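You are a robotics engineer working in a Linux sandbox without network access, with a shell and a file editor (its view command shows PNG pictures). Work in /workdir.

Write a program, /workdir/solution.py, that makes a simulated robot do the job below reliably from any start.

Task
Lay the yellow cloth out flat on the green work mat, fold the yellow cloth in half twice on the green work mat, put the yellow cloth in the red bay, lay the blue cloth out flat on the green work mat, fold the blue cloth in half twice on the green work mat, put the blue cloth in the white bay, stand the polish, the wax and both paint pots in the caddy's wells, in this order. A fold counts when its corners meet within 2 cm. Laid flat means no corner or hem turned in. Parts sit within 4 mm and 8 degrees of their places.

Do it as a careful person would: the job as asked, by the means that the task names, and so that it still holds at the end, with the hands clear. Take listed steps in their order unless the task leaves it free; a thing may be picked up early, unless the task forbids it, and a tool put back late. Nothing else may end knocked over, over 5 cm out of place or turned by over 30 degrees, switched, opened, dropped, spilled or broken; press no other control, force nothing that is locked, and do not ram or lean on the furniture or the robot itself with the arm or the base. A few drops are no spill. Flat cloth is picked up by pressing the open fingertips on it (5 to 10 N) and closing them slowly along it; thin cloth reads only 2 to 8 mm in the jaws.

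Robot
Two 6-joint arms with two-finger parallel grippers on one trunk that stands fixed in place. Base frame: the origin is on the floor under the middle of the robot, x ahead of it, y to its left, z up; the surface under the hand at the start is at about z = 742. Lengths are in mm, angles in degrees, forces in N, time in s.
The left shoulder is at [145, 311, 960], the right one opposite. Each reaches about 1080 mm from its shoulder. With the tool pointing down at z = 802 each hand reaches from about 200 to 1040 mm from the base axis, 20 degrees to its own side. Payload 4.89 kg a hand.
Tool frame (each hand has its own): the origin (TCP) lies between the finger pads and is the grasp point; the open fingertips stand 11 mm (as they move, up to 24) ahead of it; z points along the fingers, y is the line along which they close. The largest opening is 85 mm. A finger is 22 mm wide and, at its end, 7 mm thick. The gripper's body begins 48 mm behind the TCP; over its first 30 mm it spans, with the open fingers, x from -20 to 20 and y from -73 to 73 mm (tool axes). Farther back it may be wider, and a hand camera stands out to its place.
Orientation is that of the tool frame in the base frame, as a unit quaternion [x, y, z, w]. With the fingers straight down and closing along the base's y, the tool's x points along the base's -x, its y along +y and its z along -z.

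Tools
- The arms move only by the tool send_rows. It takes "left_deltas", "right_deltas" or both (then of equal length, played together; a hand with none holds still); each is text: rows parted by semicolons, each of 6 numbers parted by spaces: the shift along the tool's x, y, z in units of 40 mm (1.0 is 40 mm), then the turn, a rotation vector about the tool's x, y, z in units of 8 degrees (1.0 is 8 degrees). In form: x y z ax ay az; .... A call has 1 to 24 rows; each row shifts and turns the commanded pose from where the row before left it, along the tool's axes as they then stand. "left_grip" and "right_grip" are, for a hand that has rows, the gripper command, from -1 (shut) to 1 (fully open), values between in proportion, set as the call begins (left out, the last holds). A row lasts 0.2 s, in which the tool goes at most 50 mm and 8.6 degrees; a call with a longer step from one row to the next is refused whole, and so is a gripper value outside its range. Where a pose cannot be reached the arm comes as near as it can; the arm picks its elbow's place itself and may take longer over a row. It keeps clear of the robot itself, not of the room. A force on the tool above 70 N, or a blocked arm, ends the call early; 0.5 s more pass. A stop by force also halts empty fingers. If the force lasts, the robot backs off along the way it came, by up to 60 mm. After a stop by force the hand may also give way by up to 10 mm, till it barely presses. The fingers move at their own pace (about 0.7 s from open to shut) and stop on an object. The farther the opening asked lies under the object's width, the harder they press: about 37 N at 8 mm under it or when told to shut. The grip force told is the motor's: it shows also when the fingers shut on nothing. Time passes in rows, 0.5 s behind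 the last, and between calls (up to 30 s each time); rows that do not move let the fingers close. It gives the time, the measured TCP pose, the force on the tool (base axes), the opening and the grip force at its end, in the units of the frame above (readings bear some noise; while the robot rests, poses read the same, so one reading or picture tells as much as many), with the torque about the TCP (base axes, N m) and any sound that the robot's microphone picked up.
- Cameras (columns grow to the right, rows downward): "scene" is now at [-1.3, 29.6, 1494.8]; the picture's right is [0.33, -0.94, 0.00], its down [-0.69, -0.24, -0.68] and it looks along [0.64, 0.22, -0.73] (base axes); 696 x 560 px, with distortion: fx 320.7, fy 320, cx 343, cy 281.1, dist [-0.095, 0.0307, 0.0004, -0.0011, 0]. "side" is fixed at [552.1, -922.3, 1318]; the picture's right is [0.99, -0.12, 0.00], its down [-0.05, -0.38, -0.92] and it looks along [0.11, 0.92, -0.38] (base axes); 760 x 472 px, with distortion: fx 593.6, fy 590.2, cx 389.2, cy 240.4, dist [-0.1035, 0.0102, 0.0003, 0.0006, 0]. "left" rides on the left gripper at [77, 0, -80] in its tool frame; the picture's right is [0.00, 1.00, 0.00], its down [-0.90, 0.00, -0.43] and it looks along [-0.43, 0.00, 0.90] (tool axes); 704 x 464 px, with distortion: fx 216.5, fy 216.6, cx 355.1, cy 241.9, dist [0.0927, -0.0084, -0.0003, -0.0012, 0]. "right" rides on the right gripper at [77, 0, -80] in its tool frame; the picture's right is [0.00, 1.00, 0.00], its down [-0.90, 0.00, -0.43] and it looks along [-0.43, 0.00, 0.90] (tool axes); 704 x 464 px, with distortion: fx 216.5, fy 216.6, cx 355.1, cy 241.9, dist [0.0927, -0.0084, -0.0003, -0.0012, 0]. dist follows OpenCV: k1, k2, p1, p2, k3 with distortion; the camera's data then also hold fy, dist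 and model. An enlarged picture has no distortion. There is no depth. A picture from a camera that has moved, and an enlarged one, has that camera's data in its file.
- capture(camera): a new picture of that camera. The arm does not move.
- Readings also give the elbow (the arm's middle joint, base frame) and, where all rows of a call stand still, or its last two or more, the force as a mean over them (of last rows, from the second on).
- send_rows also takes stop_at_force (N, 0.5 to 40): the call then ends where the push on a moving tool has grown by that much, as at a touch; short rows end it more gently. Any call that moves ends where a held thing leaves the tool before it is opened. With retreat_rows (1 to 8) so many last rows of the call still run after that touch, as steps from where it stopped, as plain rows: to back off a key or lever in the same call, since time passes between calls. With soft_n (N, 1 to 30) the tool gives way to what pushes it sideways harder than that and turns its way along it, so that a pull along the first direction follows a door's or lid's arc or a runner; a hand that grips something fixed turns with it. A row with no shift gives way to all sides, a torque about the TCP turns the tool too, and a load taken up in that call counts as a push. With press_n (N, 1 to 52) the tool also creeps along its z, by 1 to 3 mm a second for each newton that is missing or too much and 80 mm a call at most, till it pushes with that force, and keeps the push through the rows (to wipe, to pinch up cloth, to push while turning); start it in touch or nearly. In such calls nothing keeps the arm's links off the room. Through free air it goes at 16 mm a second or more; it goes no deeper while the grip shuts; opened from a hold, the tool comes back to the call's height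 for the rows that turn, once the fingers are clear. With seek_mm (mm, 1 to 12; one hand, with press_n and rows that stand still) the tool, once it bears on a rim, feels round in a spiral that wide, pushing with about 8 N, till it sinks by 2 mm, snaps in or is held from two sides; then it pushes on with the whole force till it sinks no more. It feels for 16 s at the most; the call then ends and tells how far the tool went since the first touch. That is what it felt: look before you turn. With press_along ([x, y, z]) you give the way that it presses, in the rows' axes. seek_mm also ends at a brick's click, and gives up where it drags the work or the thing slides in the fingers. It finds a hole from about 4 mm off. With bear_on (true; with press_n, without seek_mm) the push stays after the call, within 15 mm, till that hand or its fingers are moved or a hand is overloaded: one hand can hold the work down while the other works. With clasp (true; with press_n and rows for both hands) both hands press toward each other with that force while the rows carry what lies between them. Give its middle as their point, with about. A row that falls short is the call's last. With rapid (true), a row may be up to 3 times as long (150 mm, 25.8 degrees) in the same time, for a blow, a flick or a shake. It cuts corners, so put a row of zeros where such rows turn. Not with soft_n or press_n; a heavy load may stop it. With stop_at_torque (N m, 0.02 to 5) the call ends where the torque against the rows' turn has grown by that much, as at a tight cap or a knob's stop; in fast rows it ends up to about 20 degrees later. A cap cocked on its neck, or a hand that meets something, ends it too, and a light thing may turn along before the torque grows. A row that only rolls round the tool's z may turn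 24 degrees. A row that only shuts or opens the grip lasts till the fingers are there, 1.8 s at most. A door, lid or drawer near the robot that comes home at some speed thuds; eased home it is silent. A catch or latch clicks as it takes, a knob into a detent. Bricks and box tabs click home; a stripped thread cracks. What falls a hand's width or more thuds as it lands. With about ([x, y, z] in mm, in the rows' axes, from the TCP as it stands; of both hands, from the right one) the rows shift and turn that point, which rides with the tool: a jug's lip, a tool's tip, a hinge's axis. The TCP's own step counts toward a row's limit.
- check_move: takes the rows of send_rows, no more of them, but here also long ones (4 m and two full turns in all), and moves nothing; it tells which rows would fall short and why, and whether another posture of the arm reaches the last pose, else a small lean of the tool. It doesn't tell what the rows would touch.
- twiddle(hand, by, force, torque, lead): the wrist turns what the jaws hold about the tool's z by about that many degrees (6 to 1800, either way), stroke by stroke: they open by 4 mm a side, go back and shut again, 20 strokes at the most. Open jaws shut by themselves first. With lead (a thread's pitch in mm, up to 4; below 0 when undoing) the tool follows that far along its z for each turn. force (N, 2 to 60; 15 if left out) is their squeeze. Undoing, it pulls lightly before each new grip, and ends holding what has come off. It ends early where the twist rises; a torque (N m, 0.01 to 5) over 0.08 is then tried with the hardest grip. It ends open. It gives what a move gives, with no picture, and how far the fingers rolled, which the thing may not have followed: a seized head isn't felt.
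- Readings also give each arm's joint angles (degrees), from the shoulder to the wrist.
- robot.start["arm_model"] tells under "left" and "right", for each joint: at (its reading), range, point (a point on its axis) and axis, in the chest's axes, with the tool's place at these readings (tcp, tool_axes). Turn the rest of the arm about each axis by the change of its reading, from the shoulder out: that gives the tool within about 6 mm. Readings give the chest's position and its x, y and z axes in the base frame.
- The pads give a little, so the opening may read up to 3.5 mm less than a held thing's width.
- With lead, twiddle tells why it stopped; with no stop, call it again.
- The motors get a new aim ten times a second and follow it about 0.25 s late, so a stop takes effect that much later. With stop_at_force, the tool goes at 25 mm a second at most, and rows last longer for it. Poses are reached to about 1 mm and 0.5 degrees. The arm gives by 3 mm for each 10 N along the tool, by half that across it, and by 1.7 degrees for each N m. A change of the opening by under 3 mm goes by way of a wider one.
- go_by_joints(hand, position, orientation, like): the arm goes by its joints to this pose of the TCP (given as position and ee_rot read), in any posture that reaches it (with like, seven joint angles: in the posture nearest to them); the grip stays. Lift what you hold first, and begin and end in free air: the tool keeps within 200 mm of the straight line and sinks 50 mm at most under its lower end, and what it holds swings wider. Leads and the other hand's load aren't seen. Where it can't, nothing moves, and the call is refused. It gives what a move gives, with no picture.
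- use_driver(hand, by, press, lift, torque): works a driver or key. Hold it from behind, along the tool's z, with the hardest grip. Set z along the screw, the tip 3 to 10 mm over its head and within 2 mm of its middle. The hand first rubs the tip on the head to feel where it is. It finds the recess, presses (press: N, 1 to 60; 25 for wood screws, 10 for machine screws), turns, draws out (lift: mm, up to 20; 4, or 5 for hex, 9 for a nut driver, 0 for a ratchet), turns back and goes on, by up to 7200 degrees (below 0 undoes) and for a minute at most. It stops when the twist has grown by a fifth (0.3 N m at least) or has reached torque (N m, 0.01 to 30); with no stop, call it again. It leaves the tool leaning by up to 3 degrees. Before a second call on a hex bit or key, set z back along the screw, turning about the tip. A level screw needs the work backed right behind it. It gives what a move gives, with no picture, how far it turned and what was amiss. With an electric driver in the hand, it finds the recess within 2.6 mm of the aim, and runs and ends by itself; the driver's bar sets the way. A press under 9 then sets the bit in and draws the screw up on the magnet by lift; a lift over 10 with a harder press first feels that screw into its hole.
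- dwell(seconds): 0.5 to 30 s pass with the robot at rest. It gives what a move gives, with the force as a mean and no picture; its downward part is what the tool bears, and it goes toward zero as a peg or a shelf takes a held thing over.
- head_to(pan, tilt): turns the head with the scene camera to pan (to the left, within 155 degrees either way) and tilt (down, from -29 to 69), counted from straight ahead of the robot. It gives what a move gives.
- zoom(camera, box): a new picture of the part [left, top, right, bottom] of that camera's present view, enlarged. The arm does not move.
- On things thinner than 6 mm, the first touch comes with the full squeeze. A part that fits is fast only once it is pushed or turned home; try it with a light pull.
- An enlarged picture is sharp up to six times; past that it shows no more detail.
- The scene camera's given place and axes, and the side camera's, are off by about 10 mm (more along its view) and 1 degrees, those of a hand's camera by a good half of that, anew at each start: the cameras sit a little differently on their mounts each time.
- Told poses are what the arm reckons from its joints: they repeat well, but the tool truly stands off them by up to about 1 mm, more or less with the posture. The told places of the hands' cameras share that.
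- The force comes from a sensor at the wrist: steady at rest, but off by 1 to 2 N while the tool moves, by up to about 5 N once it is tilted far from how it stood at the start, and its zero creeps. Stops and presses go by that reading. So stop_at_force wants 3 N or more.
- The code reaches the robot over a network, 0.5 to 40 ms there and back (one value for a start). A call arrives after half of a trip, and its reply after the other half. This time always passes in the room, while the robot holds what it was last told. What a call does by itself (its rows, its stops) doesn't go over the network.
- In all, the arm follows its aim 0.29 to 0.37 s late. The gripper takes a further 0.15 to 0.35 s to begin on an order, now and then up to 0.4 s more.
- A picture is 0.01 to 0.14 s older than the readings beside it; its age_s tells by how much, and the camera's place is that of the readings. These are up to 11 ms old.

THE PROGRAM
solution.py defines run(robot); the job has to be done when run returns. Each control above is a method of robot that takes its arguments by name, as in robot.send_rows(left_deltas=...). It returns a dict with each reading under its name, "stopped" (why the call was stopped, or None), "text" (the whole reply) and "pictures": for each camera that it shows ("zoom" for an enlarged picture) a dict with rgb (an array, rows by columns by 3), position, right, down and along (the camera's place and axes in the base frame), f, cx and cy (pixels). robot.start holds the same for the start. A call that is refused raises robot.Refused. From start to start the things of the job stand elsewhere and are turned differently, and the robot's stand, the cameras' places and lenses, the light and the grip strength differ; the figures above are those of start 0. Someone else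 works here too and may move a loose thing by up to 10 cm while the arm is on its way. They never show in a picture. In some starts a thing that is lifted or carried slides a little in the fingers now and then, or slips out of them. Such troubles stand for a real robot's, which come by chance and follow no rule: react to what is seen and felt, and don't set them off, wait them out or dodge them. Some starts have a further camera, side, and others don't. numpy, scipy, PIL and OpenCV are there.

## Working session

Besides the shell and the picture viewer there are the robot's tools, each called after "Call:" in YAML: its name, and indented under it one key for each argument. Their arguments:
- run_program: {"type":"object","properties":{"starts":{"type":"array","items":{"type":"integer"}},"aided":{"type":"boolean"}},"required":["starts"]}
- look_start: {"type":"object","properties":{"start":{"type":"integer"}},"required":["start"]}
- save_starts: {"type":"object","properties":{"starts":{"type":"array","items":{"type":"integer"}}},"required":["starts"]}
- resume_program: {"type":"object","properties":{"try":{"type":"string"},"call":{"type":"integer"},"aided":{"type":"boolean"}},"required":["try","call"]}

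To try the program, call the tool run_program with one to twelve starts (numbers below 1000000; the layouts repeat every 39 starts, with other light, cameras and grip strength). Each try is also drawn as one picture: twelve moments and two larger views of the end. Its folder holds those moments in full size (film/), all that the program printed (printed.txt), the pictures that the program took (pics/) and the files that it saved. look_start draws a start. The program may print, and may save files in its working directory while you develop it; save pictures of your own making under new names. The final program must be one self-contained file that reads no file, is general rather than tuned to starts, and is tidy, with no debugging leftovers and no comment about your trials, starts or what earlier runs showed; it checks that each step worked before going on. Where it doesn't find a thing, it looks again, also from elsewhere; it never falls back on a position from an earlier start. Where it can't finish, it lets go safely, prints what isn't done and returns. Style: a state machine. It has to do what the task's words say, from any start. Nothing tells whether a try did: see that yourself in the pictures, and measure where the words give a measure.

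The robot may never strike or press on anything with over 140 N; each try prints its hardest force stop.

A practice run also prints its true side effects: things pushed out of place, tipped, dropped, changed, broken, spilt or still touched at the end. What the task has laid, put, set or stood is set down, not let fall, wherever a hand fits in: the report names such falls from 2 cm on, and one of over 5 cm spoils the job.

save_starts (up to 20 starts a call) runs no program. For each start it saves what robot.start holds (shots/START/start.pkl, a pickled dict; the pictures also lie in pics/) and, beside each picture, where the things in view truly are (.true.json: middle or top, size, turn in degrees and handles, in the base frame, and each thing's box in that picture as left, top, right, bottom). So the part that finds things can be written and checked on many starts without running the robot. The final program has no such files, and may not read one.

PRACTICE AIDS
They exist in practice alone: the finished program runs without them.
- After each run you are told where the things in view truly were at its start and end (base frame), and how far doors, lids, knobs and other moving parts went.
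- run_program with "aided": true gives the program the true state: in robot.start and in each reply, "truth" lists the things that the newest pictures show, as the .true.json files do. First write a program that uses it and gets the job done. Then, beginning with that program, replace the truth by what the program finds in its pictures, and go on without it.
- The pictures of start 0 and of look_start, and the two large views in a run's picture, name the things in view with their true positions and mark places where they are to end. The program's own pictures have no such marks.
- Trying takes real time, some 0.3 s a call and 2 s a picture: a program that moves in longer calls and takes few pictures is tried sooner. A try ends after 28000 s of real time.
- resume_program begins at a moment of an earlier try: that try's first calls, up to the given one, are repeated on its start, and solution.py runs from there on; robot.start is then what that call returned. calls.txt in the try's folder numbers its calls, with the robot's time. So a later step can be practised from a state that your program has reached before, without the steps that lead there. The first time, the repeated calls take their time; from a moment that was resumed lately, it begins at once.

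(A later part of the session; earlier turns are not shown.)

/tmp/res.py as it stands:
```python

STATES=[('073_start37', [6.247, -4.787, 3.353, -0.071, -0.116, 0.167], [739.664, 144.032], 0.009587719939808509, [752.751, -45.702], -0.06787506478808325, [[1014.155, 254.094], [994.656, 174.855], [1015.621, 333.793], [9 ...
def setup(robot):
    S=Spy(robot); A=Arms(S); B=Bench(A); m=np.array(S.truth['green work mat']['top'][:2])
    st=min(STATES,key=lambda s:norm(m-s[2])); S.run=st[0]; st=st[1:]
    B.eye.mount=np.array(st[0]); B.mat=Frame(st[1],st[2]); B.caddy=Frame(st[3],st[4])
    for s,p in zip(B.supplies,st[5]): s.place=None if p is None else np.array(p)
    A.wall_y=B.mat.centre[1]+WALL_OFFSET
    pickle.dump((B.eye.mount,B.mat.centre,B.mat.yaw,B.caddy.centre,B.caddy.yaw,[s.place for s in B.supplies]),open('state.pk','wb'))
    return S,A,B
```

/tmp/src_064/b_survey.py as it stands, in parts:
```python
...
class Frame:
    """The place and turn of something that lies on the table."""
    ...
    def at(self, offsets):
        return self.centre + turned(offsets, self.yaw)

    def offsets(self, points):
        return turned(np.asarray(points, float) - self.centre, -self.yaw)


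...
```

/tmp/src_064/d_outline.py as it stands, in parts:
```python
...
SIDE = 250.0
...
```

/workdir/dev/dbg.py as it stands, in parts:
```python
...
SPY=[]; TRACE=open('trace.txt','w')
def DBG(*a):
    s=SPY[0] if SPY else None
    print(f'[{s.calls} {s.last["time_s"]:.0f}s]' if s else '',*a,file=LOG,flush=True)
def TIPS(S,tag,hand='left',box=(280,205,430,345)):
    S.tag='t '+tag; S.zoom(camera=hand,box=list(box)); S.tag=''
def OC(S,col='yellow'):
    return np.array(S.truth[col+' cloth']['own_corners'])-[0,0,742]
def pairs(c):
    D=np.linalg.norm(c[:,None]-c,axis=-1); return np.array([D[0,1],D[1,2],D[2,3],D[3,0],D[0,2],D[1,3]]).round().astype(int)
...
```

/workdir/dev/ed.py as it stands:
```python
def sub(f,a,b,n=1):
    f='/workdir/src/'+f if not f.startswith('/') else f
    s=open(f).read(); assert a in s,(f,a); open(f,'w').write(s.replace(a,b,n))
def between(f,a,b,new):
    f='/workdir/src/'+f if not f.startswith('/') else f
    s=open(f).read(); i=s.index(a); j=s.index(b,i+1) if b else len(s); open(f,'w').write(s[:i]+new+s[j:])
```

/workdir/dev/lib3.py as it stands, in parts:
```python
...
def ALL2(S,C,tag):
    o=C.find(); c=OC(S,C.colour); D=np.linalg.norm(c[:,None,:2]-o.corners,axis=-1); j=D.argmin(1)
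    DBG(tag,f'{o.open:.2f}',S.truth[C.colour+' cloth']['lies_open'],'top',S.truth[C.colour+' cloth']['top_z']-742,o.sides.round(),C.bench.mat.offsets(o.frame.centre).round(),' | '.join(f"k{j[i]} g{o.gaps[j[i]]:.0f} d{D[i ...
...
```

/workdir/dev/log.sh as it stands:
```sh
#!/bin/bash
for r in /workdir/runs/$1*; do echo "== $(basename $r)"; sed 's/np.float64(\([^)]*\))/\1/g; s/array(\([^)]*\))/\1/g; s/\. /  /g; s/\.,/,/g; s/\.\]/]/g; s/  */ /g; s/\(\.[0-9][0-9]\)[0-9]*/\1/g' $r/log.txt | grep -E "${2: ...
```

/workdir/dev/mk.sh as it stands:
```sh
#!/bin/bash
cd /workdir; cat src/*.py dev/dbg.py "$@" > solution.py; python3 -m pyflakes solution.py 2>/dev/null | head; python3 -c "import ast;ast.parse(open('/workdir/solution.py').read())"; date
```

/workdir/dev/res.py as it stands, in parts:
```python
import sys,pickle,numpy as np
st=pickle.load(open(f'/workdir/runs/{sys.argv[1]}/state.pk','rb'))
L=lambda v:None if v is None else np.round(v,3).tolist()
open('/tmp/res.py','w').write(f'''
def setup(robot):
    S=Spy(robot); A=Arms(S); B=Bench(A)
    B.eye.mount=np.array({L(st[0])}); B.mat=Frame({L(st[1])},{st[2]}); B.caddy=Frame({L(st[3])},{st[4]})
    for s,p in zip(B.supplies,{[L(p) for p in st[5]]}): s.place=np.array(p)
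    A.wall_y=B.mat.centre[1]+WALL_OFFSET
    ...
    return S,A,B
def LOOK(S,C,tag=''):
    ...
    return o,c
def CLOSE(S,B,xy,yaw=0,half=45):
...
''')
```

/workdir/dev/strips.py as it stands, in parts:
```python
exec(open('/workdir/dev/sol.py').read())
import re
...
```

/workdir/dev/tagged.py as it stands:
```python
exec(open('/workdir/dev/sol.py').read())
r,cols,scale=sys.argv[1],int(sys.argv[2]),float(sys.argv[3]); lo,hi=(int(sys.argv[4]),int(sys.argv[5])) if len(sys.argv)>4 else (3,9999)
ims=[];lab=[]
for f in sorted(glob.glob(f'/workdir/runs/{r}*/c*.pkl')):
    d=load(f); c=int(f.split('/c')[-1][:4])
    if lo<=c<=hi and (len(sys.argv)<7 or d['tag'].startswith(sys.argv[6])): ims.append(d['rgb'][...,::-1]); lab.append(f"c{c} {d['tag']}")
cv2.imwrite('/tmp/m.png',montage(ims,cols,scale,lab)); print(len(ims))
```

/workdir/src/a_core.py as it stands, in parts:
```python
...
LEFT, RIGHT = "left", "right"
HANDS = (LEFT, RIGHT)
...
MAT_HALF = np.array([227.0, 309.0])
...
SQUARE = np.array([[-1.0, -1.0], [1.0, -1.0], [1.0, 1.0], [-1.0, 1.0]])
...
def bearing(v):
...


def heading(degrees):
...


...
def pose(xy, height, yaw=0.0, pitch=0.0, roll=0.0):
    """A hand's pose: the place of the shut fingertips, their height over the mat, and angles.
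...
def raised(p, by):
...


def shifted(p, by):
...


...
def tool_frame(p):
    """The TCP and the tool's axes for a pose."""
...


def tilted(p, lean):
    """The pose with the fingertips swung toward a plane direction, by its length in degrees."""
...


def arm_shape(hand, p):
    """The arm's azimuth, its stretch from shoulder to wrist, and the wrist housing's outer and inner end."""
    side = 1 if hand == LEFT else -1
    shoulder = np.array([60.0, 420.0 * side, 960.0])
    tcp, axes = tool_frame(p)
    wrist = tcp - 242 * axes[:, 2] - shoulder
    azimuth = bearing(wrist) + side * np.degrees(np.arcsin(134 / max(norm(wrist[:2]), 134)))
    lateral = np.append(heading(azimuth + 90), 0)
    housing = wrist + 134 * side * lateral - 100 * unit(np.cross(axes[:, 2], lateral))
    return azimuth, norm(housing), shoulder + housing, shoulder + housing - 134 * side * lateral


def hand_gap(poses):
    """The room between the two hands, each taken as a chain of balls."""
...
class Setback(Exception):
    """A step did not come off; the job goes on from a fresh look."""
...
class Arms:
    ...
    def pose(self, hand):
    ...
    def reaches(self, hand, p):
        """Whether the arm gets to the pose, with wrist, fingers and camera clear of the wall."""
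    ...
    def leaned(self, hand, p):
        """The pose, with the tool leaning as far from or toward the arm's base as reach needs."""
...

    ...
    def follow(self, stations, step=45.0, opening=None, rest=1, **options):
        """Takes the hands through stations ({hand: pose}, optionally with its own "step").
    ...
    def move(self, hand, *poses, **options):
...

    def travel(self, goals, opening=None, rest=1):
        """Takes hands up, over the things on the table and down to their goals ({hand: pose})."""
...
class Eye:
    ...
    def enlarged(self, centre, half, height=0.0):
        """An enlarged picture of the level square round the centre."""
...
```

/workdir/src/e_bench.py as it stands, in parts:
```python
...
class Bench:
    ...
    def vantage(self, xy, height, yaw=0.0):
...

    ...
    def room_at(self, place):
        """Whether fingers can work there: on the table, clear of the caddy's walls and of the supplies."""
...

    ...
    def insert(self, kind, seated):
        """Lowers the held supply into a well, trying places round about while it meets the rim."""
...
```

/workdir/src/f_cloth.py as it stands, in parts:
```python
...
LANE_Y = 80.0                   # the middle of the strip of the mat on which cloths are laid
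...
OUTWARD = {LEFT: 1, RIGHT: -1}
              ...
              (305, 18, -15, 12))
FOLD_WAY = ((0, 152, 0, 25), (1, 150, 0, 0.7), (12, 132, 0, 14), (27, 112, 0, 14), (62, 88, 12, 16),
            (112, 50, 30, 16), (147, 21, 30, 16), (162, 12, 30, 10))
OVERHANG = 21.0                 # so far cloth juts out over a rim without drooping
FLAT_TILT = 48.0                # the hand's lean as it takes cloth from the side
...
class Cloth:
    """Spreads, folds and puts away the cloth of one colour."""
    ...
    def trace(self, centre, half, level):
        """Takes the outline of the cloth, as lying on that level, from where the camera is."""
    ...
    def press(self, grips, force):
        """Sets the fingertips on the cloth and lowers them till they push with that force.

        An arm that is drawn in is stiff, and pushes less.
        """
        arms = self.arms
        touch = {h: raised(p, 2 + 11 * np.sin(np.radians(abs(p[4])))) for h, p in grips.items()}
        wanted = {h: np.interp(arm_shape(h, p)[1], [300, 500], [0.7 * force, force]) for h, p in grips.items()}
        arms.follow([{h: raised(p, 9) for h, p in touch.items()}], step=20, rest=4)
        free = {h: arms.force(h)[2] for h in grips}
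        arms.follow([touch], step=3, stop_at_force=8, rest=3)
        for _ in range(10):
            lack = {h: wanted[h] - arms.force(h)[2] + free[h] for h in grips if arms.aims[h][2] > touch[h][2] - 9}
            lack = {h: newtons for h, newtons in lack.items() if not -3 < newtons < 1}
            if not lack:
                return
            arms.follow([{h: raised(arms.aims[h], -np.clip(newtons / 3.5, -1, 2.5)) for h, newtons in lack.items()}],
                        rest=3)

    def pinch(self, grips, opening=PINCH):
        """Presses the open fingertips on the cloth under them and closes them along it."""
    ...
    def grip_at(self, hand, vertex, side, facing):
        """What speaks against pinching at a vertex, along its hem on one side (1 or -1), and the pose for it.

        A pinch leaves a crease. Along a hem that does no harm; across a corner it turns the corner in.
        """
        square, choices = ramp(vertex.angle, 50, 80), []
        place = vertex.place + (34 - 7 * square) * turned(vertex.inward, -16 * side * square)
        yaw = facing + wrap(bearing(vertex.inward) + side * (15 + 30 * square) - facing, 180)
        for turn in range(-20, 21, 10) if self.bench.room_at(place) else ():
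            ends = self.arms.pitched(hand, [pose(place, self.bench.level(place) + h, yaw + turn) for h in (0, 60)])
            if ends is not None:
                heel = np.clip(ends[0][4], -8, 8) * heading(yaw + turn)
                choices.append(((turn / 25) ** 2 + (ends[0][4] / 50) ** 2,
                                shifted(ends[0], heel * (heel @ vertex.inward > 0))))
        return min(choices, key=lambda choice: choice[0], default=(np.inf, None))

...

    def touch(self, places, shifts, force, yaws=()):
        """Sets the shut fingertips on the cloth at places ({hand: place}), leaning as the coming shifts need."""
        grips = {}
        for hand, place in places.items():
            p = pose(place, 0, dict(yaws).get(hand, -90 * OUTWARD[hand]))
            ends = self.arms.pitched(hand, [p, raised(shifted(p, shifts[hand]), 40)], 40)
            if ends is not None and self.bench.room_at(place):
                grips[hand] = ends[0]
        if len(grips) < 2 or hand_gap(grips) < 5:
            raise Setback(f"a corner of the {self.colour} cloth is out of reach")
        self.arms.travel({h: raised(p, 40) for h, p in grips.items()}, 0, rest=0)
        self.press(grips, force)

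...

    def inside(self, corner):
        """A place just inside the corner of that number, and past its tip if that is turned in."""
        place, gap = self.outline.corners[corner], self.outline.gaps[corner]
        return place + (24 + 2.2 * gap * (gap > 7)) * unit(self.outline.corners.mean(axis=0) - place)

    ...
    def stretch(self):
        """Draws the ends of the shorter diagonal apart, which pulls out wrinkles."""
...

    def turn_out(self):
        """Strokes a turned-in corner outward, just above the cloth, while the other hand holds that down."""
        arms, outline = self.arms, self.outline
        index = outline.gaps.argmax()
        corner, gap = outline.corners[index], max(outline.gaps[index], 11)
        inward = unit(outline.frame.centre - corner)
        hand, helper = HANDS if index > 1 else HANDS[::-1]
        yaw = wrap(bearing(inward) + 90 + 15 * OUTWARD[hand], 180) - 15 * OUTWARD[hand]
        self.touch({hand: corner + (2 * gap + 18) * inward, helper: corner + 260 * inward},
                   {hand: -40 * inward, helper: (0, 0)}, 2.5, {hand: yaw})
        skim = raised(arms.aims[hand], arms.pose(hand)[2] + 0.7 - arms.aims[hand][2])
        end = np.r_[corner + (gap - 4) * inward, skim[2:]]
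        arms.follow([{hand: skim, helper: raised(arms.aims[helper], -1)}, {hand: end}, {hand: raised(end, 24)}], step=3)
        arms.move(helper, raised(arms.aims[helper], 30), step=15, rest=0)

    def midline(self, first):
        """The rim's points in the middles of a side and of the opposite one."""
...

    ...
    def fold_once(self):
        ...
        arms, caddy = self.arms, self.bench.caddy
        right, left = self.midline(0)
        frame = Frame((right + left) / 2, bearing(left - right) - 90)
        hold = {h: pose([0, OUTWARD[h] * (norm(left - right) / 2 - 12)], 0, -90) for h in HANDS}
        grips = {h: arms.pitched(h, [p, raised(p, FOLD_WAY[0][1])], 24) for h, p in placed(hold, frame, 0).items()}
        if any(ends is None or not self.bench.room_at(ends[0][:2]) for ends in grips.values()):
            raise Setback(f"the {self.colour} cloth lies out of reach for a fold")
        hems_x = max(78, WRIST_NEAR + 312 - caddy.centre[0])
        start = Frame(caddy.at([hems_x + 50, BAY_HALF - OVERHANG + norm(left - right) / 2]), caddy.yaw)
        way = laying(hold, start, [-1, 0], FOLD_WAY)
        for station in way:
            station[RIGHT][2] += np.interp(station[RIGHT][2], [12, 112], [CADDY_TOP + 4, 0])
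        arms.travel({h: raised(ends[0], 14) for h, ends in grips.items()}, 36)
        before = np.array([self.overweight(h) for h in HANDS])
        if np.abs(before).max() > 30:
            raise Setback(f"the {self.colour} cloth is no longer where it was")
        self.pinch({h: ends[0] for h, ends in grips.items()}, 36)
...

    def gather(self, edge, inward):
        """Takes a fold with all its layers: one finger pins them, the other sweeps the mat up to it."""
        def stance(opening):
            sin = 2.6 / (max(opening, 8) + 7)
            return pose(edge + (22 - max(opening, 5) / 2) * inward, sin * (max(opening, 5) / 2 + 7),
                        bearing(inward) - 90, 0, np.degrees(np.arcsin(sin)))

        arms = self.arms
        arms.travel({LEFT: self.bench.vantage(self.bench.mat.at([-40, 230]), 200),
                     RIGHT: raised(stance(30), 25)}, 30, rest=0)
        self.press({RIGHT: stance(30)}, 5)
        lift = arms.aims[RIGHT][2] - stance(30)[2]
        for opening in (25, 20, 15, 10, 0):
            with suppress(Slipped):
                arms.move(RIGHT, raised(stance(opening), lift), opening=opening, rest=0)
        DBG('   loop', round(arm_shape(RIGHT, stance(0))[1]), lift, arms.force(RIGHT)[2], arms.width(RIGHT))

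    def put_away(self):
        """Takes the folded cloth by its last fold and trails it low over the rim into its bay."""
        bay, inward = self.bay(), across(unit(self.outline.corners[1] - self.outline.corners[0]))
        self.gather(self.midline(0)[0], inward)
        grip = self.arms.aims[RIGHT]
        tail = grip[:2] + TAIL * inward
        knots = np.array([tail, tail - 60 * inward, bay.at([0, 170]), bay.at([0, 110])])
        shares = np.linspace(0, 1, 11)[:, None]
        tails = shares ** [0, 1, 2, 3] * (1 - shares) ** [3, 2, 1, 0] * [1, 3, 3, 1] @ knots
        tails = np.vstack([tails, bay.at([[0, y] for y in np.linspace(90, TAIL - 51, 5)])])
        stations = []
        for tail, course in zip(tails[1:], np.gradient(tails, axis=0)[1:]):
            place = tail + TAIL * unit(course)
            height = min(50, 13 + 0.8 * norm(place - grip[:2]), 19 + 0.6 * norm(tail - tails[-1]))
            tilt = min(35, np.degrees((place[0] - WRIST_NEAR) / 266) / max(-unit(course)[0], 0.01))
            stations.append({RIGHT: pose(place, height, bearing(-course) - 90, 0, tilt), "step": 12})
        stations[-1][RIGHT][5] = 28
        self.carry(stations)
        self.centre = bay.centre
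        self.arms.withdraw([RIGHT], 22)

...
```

View /tmp/m.png

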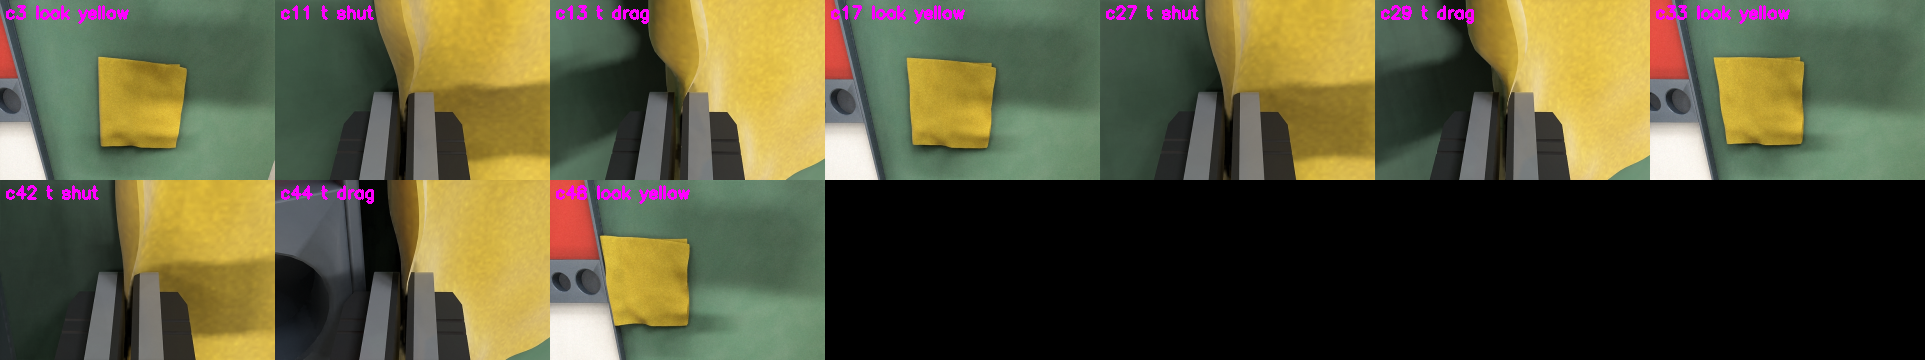

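```bash
cd /workdir; cat > dev/e44.py <<'E'
def run(robot):
    S,A,B=setup(robot); C=Cloth(B,'yellow'); C.centre=np.array(S.truth['yellow cloth']['centre'][:2]); K=B.caddy
    B.room_at=lambda p:True
    o=ALL2(S,C,'start')
    def T(t): c=OC(S); DBG(t,B.mat.offsets(c[1,:2]),c[1,2],pairs(c))
    T('start'); d=227+8-B.mat.offsets(OC(S)[1,:2])[0]
    by=np.array([d,0]); k=o.corners
    C.touch({LEFT:k[2]+[-42,-22],RIGHT:k[1]+[-50,22]},dict.fromkeys(HANDS,by),3.0)
    ends={h:shifted(A.aims[h],by) for h in HANDS}
    A.follow([ends|{'step':7},{h:raised(p,30) for h,p in ends.items()}],step=15,rest=0)
    C.centre=o.frame.centre+by; o=ALL2(S,C,'out'); T('out'); k=o.corners
    C.touch({LEFT:k[2]+[-90,-22],RIGHT:k[1]+[-90,22]},dict.fromkeys(HANDS,-by),3.0)
    for i in range(7):
        A.follow([{h:shifted(A.aims[h],[-8,0]) for h in HANDS}],step=3); S.tag='t d'; B.eye.enlarged(k[2]-[25,15],45); S.tag=''; T('d')
    A.follow([{h:raised(A.aims[h],30) for h in HANDS}]); o=ALL2(S,C,'end')
E
dev/mk.sh /tmp/res.py dev/lib3.py dev/e44.py
```

```text
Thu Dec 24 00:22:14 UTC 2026
```

Call:
resume_program:
  try: "073_start12"
  call: 143
  aided: true

```text
start 12: the program ran to its end; ended at 317 s after 37 calls; force stops 0; side effects: none; picture: runs/077_start12/film.png
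truly, at the start (base frame, mm): yellow cloth middle [425.0, 711.0, 754.0], its own corners [[379.0, 789.0, 741.0], [395.0, 702.0, 741.0], [444.0, 616.0, 741.0], [548.0, 722.0, 744.0]], 32% lying open; green work mat top [490.0, 295.0, 742.0], turned -90.0 degrees; red bay top [389.0, 103.0, 746.0], turned -90.0 degrees; blue cloth middle [694.0, 679.0, 755.0], its own corners [[597.0, 716.0, 749.0], [680.0, 655.0, 741.0], [820.0, 611.0, 741.0], [679.0, 782.0, 745.0]], 38% lying open; white bay top [617.0, 103.0, 746.0], turned -90.0 degrees; polish bottle middle [427.0, 443.0, 786.0], turned 62.0 degrees; wax tin middle [425.0, 355.0, 760.0], turned 136.0 degrees; paint pot middle [649.0, 417.0, 762.0], turned -49.0 degrees; paint pot middle [522.0, 295.0, 762.0], turned -166.0 degrees; polishing caddy middle [503.0, 103.0, 752.0], turned -90.0 degrees; instruction sheet middle [385.0, -150.0, 750.0], its own corners [[273.0, -87.0, 750.0], [288.0, -235.0, 750.0], [497.0, -213.0, 750.0], [482.0, -66.0, 750.0]], 100% lying open
truly, at the end (base frame, mm): yellow cloth middle [563.0, 378.0, 744.0], its own corners [[662.0, 236.0, 748.0], [684.0, 489.0, 743.0], [479.0, 525.0, 743.0], [419.0, 279.0, 743.0]], 90% lying open; green work mat top [490.0, 295.0, 742.0], turned -90.0 degrees; red bay top [389.0, 103.0, 746.0], turned -90.0 degrees; blue cloth middle [694.0, 679.0, 755.0], its own corners [[597.0, 716.0, 749.0], [680.0, 655.0, 741.0], [820.0, 611.0, 741.0], [679.0, 782.0, 745.0]], 38% lying open; white bay top [617.0, 103.0, 746.0], turned -90.0 degrees; polish bottle middle [765.0, 485.0, 784.0], turned 63.0 degrees; wax tin middle [765.0, 244.0, 758.0], turned 135.0 degrees; paint pot middle [766.0, 404.0, 760.0], turned -49.0 degrees; paint pot middle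 [766.0, 325.0, 760.0], turned -166.0 degrees; instruction sheet middle [385.0, -150.0, 750.0], its own corners [[273.0, -87.0, 750.0], [288.0, -235.0, 750.0], [497.0, -213.0, 750.0], [482.0, -66.0, 750.0]], 100% lying open; parts scale tare button middle [579.0, -305.0, 769.0], slid to -0.0 (shut 0.0, open 2.0); polishing caddy middle [503.0, 103.0, 752.0], turned -90.0 degrees; parts scale middle [665.0, -250.0, 759.0], turned -90.0 degrees; art brush middle [650.0, -392.0, 755.0], turned -1.0 degrees; art brush middle [665.0, -420.0, 755.0], turned 2.0 degrees
truly, parts that move: parts scale tare button slides from 0 (shut) to 2 (open) mm: -0 at the start, -0 to -0 on the way, -0 at the end
```

```bash
cd /workdir; dev/log.sh 077; python3 dev/tagged.py 077 4 0.6 3 999
```

```text
== 077_start12
[3 271s] start 1.03 0.97 top 7.0 [252 258 254 258] [42 79] k1 g0 d3 z5 | k2 g16 d30 z1 | k3 g0 d1 z1 | k0 g5 d4 z1
[3 271s] start [156.8 185.2] 1.0 [243 231 255 251 354 339]
[12 289s] out 1.01 0.97 top 9.0 [248 257 256 258] [117 79] k1 g0 d3 z3 | k2 g18 d29 z-1 | k3 g1 d0 z1 | k0 g5 d4 z1
[12 289s] out [231.8 185.2] -1.0 [242 233 254 247 351 339]
[20 302s] d [228.8 185.2] -1.0 [244 231 255 247 353 338]
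[22 303s] d [228.8 185.2] -2.0 [245 234 255 246 351 342]
[24 305s] d [227.8 193.2] 0.0 [253 233 253 245 347 349]
[26 306s] d [217.8 194.2] 1.0 [254 225 253 245 346 345]
[28 308s] d [209.8 194.2] 1.0 [254 218 253 245 343 343]
[30 309s] d [201.8 194.2] 1.0 [254 213 253 245 343 340]
[32 311s] d [193.8 194.2] 1.0 [254 208 253 247 342 338]
[37 317s] end 0.95 0.9 top 21.0 [248 261 215 255] [72 85] k1 g1 d3 z6 | k2 g9 d10 z1 | k3 g0 d2 z1 | k0 g4 d4 z1
11
```

View /tmp/m.png

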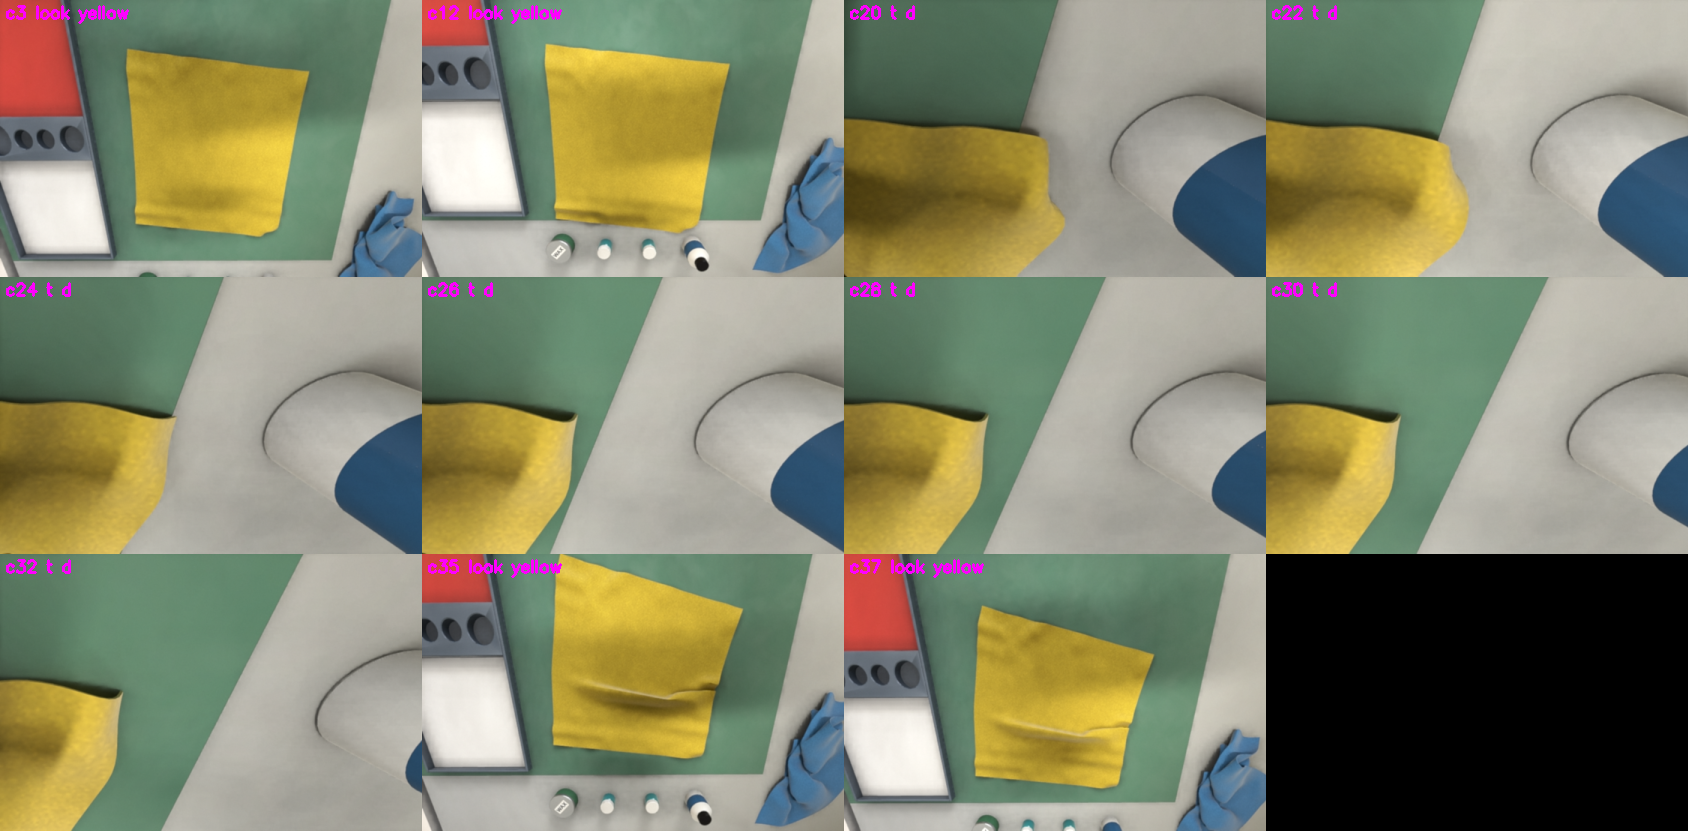

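```bash
cd /workdir; cp -r src /tmp/src_073; cat > /tmp/p.py <<'E'
import sys; sys.path.insert(0,'/workdir/dev')
from ed import *
sub('a_core.py','''def arm_shape(hand, p):''','''def heel(p):
    """How far the lowest edge of the shut fingertips lies under their middle."""
    return np.abs(tool_frame(p)[1][2, :2]) @ [11, 7]


def arm_shape(hand, p):''')
sub('f_cloth.py',"raised(p, 2 + 11 * np.sin(np.radians(abs(p[4]))))","raised(p, 2 + heel(p))")
sub('f_cloth.py','''                heel = np.clip(ends[0][4], -8, 8) * heading(yaw + turn)
                choices.append(((turn / 25) ** 2 + (ends[0][4] / 50) ** 2,
                                shifted(ends[0], heel * (heel @ vertex.inward > 0))))''','''                ahead = np.clip(ends[0][4], -8, 8) * heading(yaw + turn)
                choices.append(((turn / 25) ** 2 + (ends[0][4] / 50) ** 2,
                                shifted(ends[0], ahead * (ahead @ vertex.inward > 0))))''')
between('f_cloth.py','FOLD_WAY = (','OVERHANG =','''FOLD_WAY = ((0, 152, 0, 25), (1, 150, 0, 0.7), (12, 145, 0, 10), (45, 133, 0, 12), (72, 114, 0, 14), (100, 88, 12, 16),
            (138, 50, 30, 16), (167, 21, 30, 16), (180, 12, 30, 10))
''')
sub('f_cloth.py',"hems_x + 50,","hems_x + 68,")
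between('f_cloth.py','    def touch(self, places','    def inside(self','''    def touch(self, ways, force):
        """Sets the shut fingertips on the cloth where their ways ({hand: upright poses}) begin.

        Returns the ways with the lean that reach needs, and at the height that keeps the push.
        """
        arms, leaning = self.arms, {}
        for hand, way in ways.items():
            outward = heading(arm_shape(hand, way[0])[0])
            for lean in sorted(range(-40, 41, 4), key=abs):
                tried = [tilted(p, lean * outward) for p in way]
                if all(arms.reaches(hand, raised(p, up)) and self.bench.room_at(p[:2]) for p in tried for up in (0, 40)):
                    leaning[hand] = tried
                    break
        if len(leaning) < 2 or min(hand_gap(dict(zip(ways, both))) for both in zip(*leaning.values())) < 5:
            raise Setback(f"a corner of the {self.colour} cloth is out of reach")
        arms.travel({h: raised(way[0], 40) for h, way in leaning.items()}, 0, rest=0)
        self.press({h: way[0] for h, way in leaning.items()}, force)
        return {h: [raised(p, arms.aims[h][2] + heel(p) - heel(way[0])) for p in way] for h, way in leaning.items()}

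    def stroke(self, ways, force):
        """Draws the cloth along the mat with the fingertips, by ways of equal length."""
        ways = self.touch(ways, force)
        stations = [dict(zip(ways, both), step=7) for both in zip(*ways.values())]
        self.arms.follow(stations + [{h: raised(way[-1], 30) for h, way in ways.items()}], step=15, rest=0)

    def slide(self, corners, shifts):
        """Slides two corners (the left hand's and the right hand's) by shifts ({hand: shift})."""
        starts = {h: pose(self.inside(corner), 0, -90 * OUTWARD[h]) for h, corner in zip(HANDS, corners)}
        self.stroke({h: [p, shifted(p, shifts[h])] for h, p in starts.items()}, 3.0)

    def glide(self, corner, goals):
        """Slides the whole cloth through frames, with the fingertips on the diagonal from a left corner."""
        knots = np.array([[*f.centre, f.yaw] for f in (self.outline.frame, *goals)])
        way = np.vstack([np.linspace(a, b, int(abs(b[2] - a[2]) / 12) + 2) for a, b in zip(knots, knots[1:])])
        middle = (way[:, 2].min() + way[:, 2].max()) / 2
        spots = {LEFT: min(70, 92 - 1.5 * self.outline.gaps[corner]) * SQUARE[corner], RIGHT: -85 * SQUARE[corner]}
        self.stroke({h: [pose(Frame([x, y], yaw).at(spot), 0, yaw - middle - 60 * OUTWARD[h]) for x, y, yaw in way]
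                     for h, spot in spots.items()}, 5.0)
        self.centre = goals[-1].centre

    def home(self, turn=0.0):
        """Where the cloth should lie to be folded."""
        mat = self.bench.mat
        return Frame(mat.at([np.clip(560 - mat.centre[0], -50, 30), LANE_Y]), mat.yaw + turn)

    def scrape(self):
        """Slides a corner that is turned under off the mat and back: the mat's edge catches and unrolls its tip.

        A corner on the right is only brought to the left, where the mat's edge is free.
        """
        mat, index = self.bench.mat, self.outline.gaps.argmax()
        turn = 90 * SQUARE[index, 0]
        if index < 2:
            self.glide(3 - index, [self.home(turn)])
            return
        gap = max(self.outline.gaps[index], 16)
        x = min(mat.offsets(self.home().centre)[0], 0)
        out, back = (Frame(mat.at([x, MAT_HALF[1] - SIDE / 2 ** 0.5 + over]), mat.yaw + turn / 2)
                     for over in (2 * gap + 16, -15))
        self.glide(index, [out, back, self.home()])
        tip = self.arms.leaned(LEFT, pose(self.home().at(106 * SQUARE[index]), 0, turn / 2))
        self.arms.move(LEFT, raised(tip, 35), rest=0)
        TIPS(SPY[0], 'scraped')  # DBG
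        self.press({LEFT: tip}, 4.0)
        self.arms.move(LEFT, raised(tip, 35), step=15, rest=0)

''')
sub('f_cloth.py','''        self.touch({hand: corner + (2 * gap + 18) * inward, helper: corner + 260 * inward},
                   {hand: -40 * inward, helper: (0, 0)}, 2.5, {hand: yaw})
''','''        self.touch({hand: [pose(corner + depth * inward, 0, yaw) for depth in (2 * gap + 18, gap)],
                    helper: [pose(corner + 260 * inward, 0, -90 * OUTWARD[helper])]}, 2.5)
''')
between('f_cloth.py','    def gather(self','    def put_away','')
sub('f_cloth.py','''        self.gather(self.midline(0)[0], inward)
''','''        astride = pose(self.midline(0)[0] + 6 * inward, 0.8, bearing(inward) - 90, 0, 4.4)
        if not self.bench.room_at(astride[:2]):
            raise Setback(f"there is no room for the fingers at the {self.colour} cloth")
        self.arms.travel({LEFT: self.bench.vantage(self.bench.mat.at([-40, 230]), 200),
                          RIGHT: raised(astride, 30)}, 27, rest=0)
        self.pinch({RIGHT: astride}, 27)
''')
E
python3 /tmp/p.py; cat > dev/e45.py <<'E'
def run(robot):
    S,A,B=setup(robot); C=Cloth(B,'yellow'); C.centre=np.array(S.truth['yellow cloth']['centre'][:2]); K=B.caddy
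    o=ALL2(S,C,'start'); C.scrape(); TIPS(S,'pressed'); o=ALL2(S,C,'scraped')
    C.glide(3,[C.home(-90)]); o=ALL2(S,C,'turned')
    C.stretch(); o=ALL2(S,C,'stretched')
E
dev/mk.sh /tmp/res.py dev/lib3.py dev/e45.py
```

```text
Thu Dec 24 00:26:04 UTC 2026
```

Call:
resume_program:
  try: "073_start12"
  call: 143
  aided: true

```text
start 12: the program crashed; ended at 326 s after 30 calls; force stops 1, the hardest at 70 N; side effects: pk yellow cloth is still touched; picture: runs/078_start12/film.png
truly, at the start (base frame, mm): yellow cloth middle [425.0, 711.0, 754.0], its own corners [[379.0, 789.0, 741.0], [395.0, 702.0, 741.0], [444.0, 616.0, 741.0], [548.0, 722.0, 744.0]], 32% lying open; green work mat top [490.0, 295.0, 742.0], turned -90.0 degrees; red bay top [389.0, 103.0, 746.0], turned -90.0 degrees; blue cloth middle [694.0, 679.0, 755.0], its own corners [[597.0, 716.0, 749.0], [680.0, 655.0, 741.0], [820.0, 611.0, 741.0], [679.0, 782.0, 745.0]], 38% lying open; white bay top [617.0, 103.0, 746.0], turned -90.0 degrees; polish bottle middle [427.0, 443.0, 786.0], turned 62.0 degrees; wax tin middle [425.0, 355.0, 760.0], turned 136.0 degrees; paint pot middle [649.0, 417.0, 762.0], turned -49.0 degrees; paint pot middle [522.0, 295.0, 762.0], turned -166.0 degrees; polishing caddy middle [503.0, 103.0, 752.0], turned -90.0 degrees; instruction sheet middle [385.0, -150.0, 750.0], its own corners [[273.0, -87.0, 750.0], [288.0, -235.0, 750.0], [497.0, -213.0, 750.0], [482.0, -66.0, 750.0]], 100% lying open
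truly, at the end (base frame, mm): yellow cloth middle [513.0, 371.0, 743.0], its own corners [[625.0, 240.0, 750.0], [636.0, 491.0, 743.0], [391.0, 501.0, 743.0], [384.0, 246.0, 743.0]], 97% lying open; green work mat top [490.0, 295.0, 742.0], turned -90.0 degrees; red bay top [389.0, 103.0, 746.0], turned -90.0 degrees; blue cloth middle [694.0, 679.0, 755.0], its own corners [[597.0, 716.0, 749.0], [680.0, 655.0, 741.0], [820.0, 611.0, 741.0], [679.0, 782.0, 745.0]], 38% lying open; white bay top [617.0, 103.0, 746.0], turned -90.0 degrees; polish bottle middle [765.0, 485.0, 784.0], turned 63.0 degrees; wax tin middle [765.0, 244.0, 758.0], turned 135.0 degrees; paint pot middle [766.0, 404.0, 760.0], turned -49.0 degrees; paint pot middle [766.0, 325.0, 760.0], turned -166.0 degrees; polishing caddy middle [503.0, 103.0, 752.0], turned -90.0 degrees
truly, parts that move: parts scale tare button slides from 0 (shut) to 2 (open) mm: -0 at the start, -0 to -0 on the way, -0 at the end
Traceback (most recent call last):
  File "solution.py", line 1714, in run
    C.glide(3,[C.home(-90)]); o=ALL2(S,C,'turned')
    ~~~~~~~^^^^^^^^^^^^^^^^^
  File "solution.py", line 1208, in glide
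    self.stroke({h: [pose(Frame([x, y], yaw).at(spot), 0, yaw - middle - 60 * OUTWARD[h]) for x, y, yaw in way]
    ~~~~~~~~~~~^^^^^^^^^^^^^^^^^^^^^^^^^^^^^^^^^^^^^^^^^^^^^^^^^^^^^^^^^^^^^^^^^^^^^^^^^^^^^^^^^^^^^^^^^^^^^^^^
  File "solution.py", line 1195, in stroke
    self.arms.follow(stations + [{h: raised(way[-1], 30) for h, way in ways.items()}], step=15, rest=0)
    ~~~~~~~~~~~~~~~~^^^^^^^^^^^^^^^^^^^^^^^^^^^^^^^^^^^^^^^^^^^^^^^^^^^^^^^^^^^^^^^^^^^^^^^^^^^^^^^^^^^
  File "solution.py", line 210, in follow
    raise (Slipped if "left the tool" in why else Setback)(why)
<run_path>.Setback: stopped in row 5 (left hand): the force on the tool passed its limit at 70 N (the readings are from after the stop); the commanded pose is now the measured one
```

```bash
cd /workdir; dev/log.sh 078; python3 dev/tagged.py 078 4 0.6 3 999; grep -E " (1[0-9]|2[0-9]) \[" runs/078*/trace.txt | cut -c1-150 | tail -24
```

```text
== 078_start12
[3 271s] start 1.03 0.97 top 7.0 [252 258 254 258] [42 79] k1 g0 d3 z5 | k2 g16 d29 z1 | k3 g0 d1 z1 | k0 g5 d4 z1
[22 311s] scraped 1.03 0.98 top 11.0 [253 257 255 257] [28 83] k1 g1 d3 z5 | k2 g12 d16 z1 | k3 g1 d1 z1 | k0 g4 d4 z1
[30 326s] TEXT ['stopped in row 5 (left hand): the force on the tool passed its limit at 70 N (the readings are from after the stop); the commanded pose is now the measured one']
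4
4 274.0 l 13 [ 12.2  60.7 290. ] {'left_grip': -1.0, 'right_grip': -1.0} -> [605.3 433.1  40.5] F [-0.1, 0.8, 0.3] m - w 0.0 
4 274.0 r 13 [-294.4  302.9  160. ] {'left_grip': -1.0, 'right_grip': -1.0} -> [437.2 298.7  39.9] F [0.3, -0.3, 0.1] m - w 0.0 
10 287.4 l 24 [141.3 -36.8   0. ] {} -> [515.5 548.5   1.1] F [1.0, -0.6, 3.1] m - w 0.0 
10 287.4 r 24 [-53.1 -11.5   0. ] {} -> [475.8 337.3   1. ] F [-1.4, -1.3, 6.0] m - w 0.0 
11 292.9 l 24 [-52.2 -37.    0. ] {} -> [535.7 485.1   1.2] F [-1.0, 1.6, 4.5] m - w 0.0 
11 292.9 r 24 [58.2 11.1  0. ] {} -> [461.3 283.6   0.9] F [1.5, -0.6, 4.8] m - w 0.0 
12 296.1 l 13 [-59.4  29.6 -30. ] {} -> [586.8 442.3  29.7] F [-0.4, 1.3, -0.4] m - w 0.0 
12 296.1 r 13 [ 10.2  26.5 -30. ] {} -> [433.7 290.8  29. ] F [0.5, 0.0, -0.4] m - w 0.0 
13 299.7 l 15 [-17.8  40.7  -5.9] {} -> [626.  480.6  35. ] F [-0.2, 0.3, -0.2] m - w 0.0 
21 311.0 l 13 [  97.3  -68.9 -295. ] {'left_grip': 1.0, 'right_grip': 1.0} -> [565.6 374.7 330.5] F [0.0, 0.2, -1.2] m - w 85.3 
21 311.0 r 13 [ 295.6 -290.7 -171.1] {'left_grip': 1.0, 'right_grip': 1.0} -> [ 429.1 -124.1  200.1] F [0.6, 0.3, 0.1] m - w 85.3 
23 314.5 l 13 [127.5  54.8 290. ] {'left_grip': -1.0, 'right_grip': -1.0} -> [443.2 442.6  41.7] F [0.8, 1.0, -0.3] m - w 0.0 
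23 314.5 r 13 [-432.5  -61.8  170.2] {'left_grip': -1.0, 'right_grip': -1.0} -> [608.  299.8  39.8] F [0.5, -0.5, 0.5] m - w 0.0 
30 326.3 l 24 [-62.  105.2   0. ] {} -> [456.4 453.6   1.6] F [0.3, 0.7, 0.2] m - w 0.0 stopped in row 5 (left hand): the force on the tool passed i
30 326.3 r 24 [ 76.3 125.2   0. ] {} -> [593.  285.7   1.1] F [-0.2, -0.6, 0.8] m - w 0.0 stopped in row 5 (left hand): the force on the tool passed i
```

View /tmp/m.png

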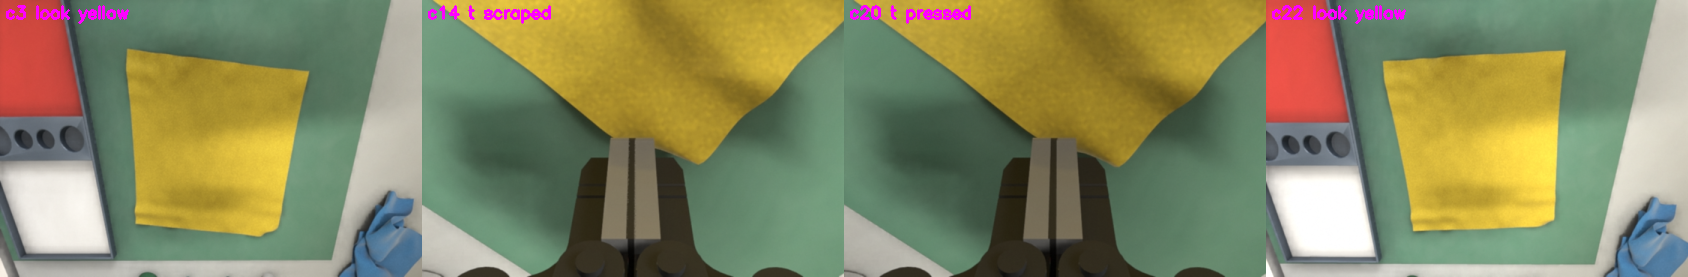

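```bash
cd /workdir; grep -E "^(2[4-9]|30) l" runs/078*/trace.txt | cut -c1-170;  grep -E "^(46[1-6]|49[7-9]|50[0-2]) l" runs/073_start7/trace.txt | cut -c1-170; grep -h "passed its" runs/0[3-7]*/trace.txt | cut -c1-190
```

```text
(no output)
```

```bash
cd /workdir; grep -E "^(2[4-9]|30) [0-9.]* l" runs/078*/trace.txt | cut -c1-170;  grep -E "^(46[1-6]|49[7-9]|50[0-2]) [0-9.]* l" runs/073_start7/trace.txt | cut -c1-170; grep -c "force on the tool passed" runs/0[3-7]*/log.txt | grep -v ":0"; grep -h -B1 "force on the tool passed" runs/0[3-6]*/trace.txt | cut -c1-170 | head -20
```

```text
24 316.3 l 6 [ 0.  0. 29.] {} -> [443.1 442.4  12.6] F [-0.8, 0.0, 0.0] m -0.33 w 0.0 
25 318.2 l 6 [0. 0. 9.] {'stop_at_force': 8} -> [443.4 442.7   3.1] F [-0.2, 1.0, 0.2] m 0.09 w 0.0 
26 319.6 l 4 [0.  0.  0.9] {} -> [443.2 442.6   2.3] F [-0.5, 0.7, -0.5] m -0.35 w 0.0 
27 321.0 l 4 [0. 0. 1.] {} -> [443.2 442.6   1.6] F [-1.1, 0.4, -0.3] m -0.24 w 0.0 
28 322.5 l 4 [0. 0. 1.] {} -> [443.2 442.6   1.2] F [-0.1, -0.5, 5.8] m 1.82 w 0.0 
29 324.8 l 4 [0.  0.  0.4] {} -> [442.8 442.1   1.7] F [-2.5, -0.4, -1.1] m 4.44 w 0.0 
30 326.3 l 24 [-62.  105.2   0. ] {} -> [456.4 453.6   1.6] F [0.3, 0.7, 0.2] m - w 0.0 stopped in row 5 (left hand): the force on the tool passed i
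461 991.1 l 7 [ 0.  0. 44.] {} -> [344.4 317.1  11.8] F [-0.8, -0.6, -0.1] m -0.06 w 29.7 
462 993.0 l 6 [0. 0. 9.] {'stop_at_force': 8} -> [344.4 317.2   2.7] F [0.1, 0.2, -0.2] m 0.07 w 29.7 
463 994.4 l 4 [0.  0.  1.1] {} -> [344.3 317.1   1.6] F [-0.1, -0.7, -0.4] m -0.08 w 29.7 
464 995.8 l 4 [0.  0.  1.1] {} -> [344.4 317.1   1.3] F [0.1, -0.3, 1.5] m 2.46 w 29.7 
465 998.1 l 4 [0.  0.  0.4] {} -> [344.8 317.2   1. ] F [2.7, 2.1, 21.8] m 5.38 w 30.7 
466 1000.4 l 1 [0. 0. 0.] {'left_grip': -1.0, 'right_grip': -1.0} -> [344.2 317.1   1.8] F [0.1, 0.8, 2.1] m 14.1 w 0.0 stopped in row 1 (left hand): the force on the too
497 1066.8 l 6 [0. 0. 9.] {'stop_at_force': 8} -> [343.2 320.6   4.2] F [0.3, 0.3, 0.1] m 0.32 w 30.0 
498 1068.2 l 4 [0.  0.  0.9] {} -> [343.3 320.4   3.2] F [0.0, 0.6, 0.8] m 0.76 w 30.0 
499 1069.7 l 4 [0.  0.  0.8] {} -> [343.2 320.4   2.3] F [-0.1, -0.1, 0.1] m 0.06 w 30.0 
500 1071.1 l 4 [0. 0. 1.] {} -> [343.  320.2   1.4] F [0.0, -0.5, 0.3] m 0.17 w 30.0 
501 1073.4 l 4 [0.  0.  0.9] {} -> [343.1 320.2   1.1] F [-2.2, -0.5, -1.0] m 4.15 w 30.0 
502 1074.8 l 1 [0. 0. 0.] {'left_grip': -1.0, 'right_grip': -1.0} -> [343.9 321.4   1.6] F [-4.0, 1.1, 18.2] m 12.47 w 0.0 stopped in row 1 (left hand): the force on the 
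runs/069_start17/log.txt:1
runs/073_start7/log.txt:4
runs/076_start37/log.txt:1
runs/078_start12/log.txt:1
15 355.0 r 24 [0. 0. 0.] {'left_grip': 1.0, 'right_grip': 1.0} -> [ 430.1 -223.9  199.7] F [0.2, 0.3, -0.2] m - w 85.2 
16 359.1 l 18 [ 62.5 -26.6  66.7] {'left_grip': 1.0, 'right_grip': 1.0} -> [713.2 344.1  42.5] F [-1.0, -0.5, 4.4] m - w 85.2 stopped in row 18 (left hand): the force on 
16 359.1 r 18 [0. 0. 0.] {'left_grip': 1.0, 'right_grip': 1.0} -> [ 430.  -224.   199.6] F [0.0, -0.1, 0.0] m - w 85.2 stopped in row 18 (left hand): the force on the too
```

```bash
cd /workdir; cat > /tmp/a.py <<'E'
import re,glob,numpy as np
R=[]
for f in glob.glob('runs/0[4-7]*/trace.txt'):
    last={}; T={}
    log={}
    for l in open(f.replace('trace','log')):
        if 'shut' in l:
            for m in re.finditer(r"\('(.)', (\d+), (-?\d+)",l): log[(int(l[1:].split()[0]),m[1])]=(int(m[2]),int(m[3]))
    for l in open(f):
        m=re.match(r"(\d+) (\S+) (.) (\d+) \[(.*?)\] (\{.*\}) -> \[(.*?)\] F \[(.*?)\] m (\S+) w (\S+)",l)
        if not m: continue
        c=int(m[1]); T[c]=float(m[2]); h=m[3]
        if (c,h) in log and h in last:
            p=np.array(m[7].split(),float); r=np.hypot(p[0]-60,p[1]-(420 if h=='l' else -420))
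            q=last[h]; F0=eval(q[8])[2]; F=eval(m[8])[2]
            if q[9]!='-' and m[9]!='-': R.append((r,*log[(c,h)],abs(F0-float(q[9])),abs(F-float(m[9])),float(m[9]),T[c-1]-T.get(c-2,0)))
        last[h]=m
R=np.array(R); np.set_printoptions(suppress=True,precision=1,linewidth=200)
for a,b in zip([0,280,320,350,380,410,440,480,520,600],[280,320,350,380,410,440,480,520,600,2000]):
    x=R[(R[:,0]>=a)&(R[:,0]<b)]
    if len(x): print(a,b,len(x),'chatter',((x[:,3]>3)|(x[:,4]>4)).mean().round(2),'maxdev',x[:,3:5].max().round(),'meanF',x[:,5].mean().round(1),'pitch',np.unique(x[:,2])[:5])
print(R[(R[:,2]<0)&(R[:,0]<400)])
E
python3 /tmp/a.py
```

```text
280 320 13 chatter 0.62 maxdev 12.0 meanF 6.2 pitch [0.]
320 350 22 chatter 0.73 maxdev 39.0 meanF 7.0 pitch [0.]
350 380 55 chatter 0.6 maxdev 35.0 meanF 7.0 pitch [0.]
380 410 41 chatter 0.44 maxdev 26.0 meanF 6.1 pitch [-12.   0.]
410 440 44 chatter 0.36 maxdev 25.0 meanF 5.9 pitch [0.]
440 480 84 chatter 0.32 maxdev 25.0 meanF 6.7 pitch [-12.   0.  12.  16.  20.]
480 520 65 chatter 0.18 maxdev 22.0 meanF 6.6 pitch [ 0. 12.]
520 600 111 chatter 0.02 maxdev 8.0 meanF 6.5 pitch [-20.  -4.   0.   8.]
600 2000 554 chatter 0.02 maxdev 7.0 meanF 6.8 pitch [-12.  -8.  -4.   0.   4.]
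[]
```

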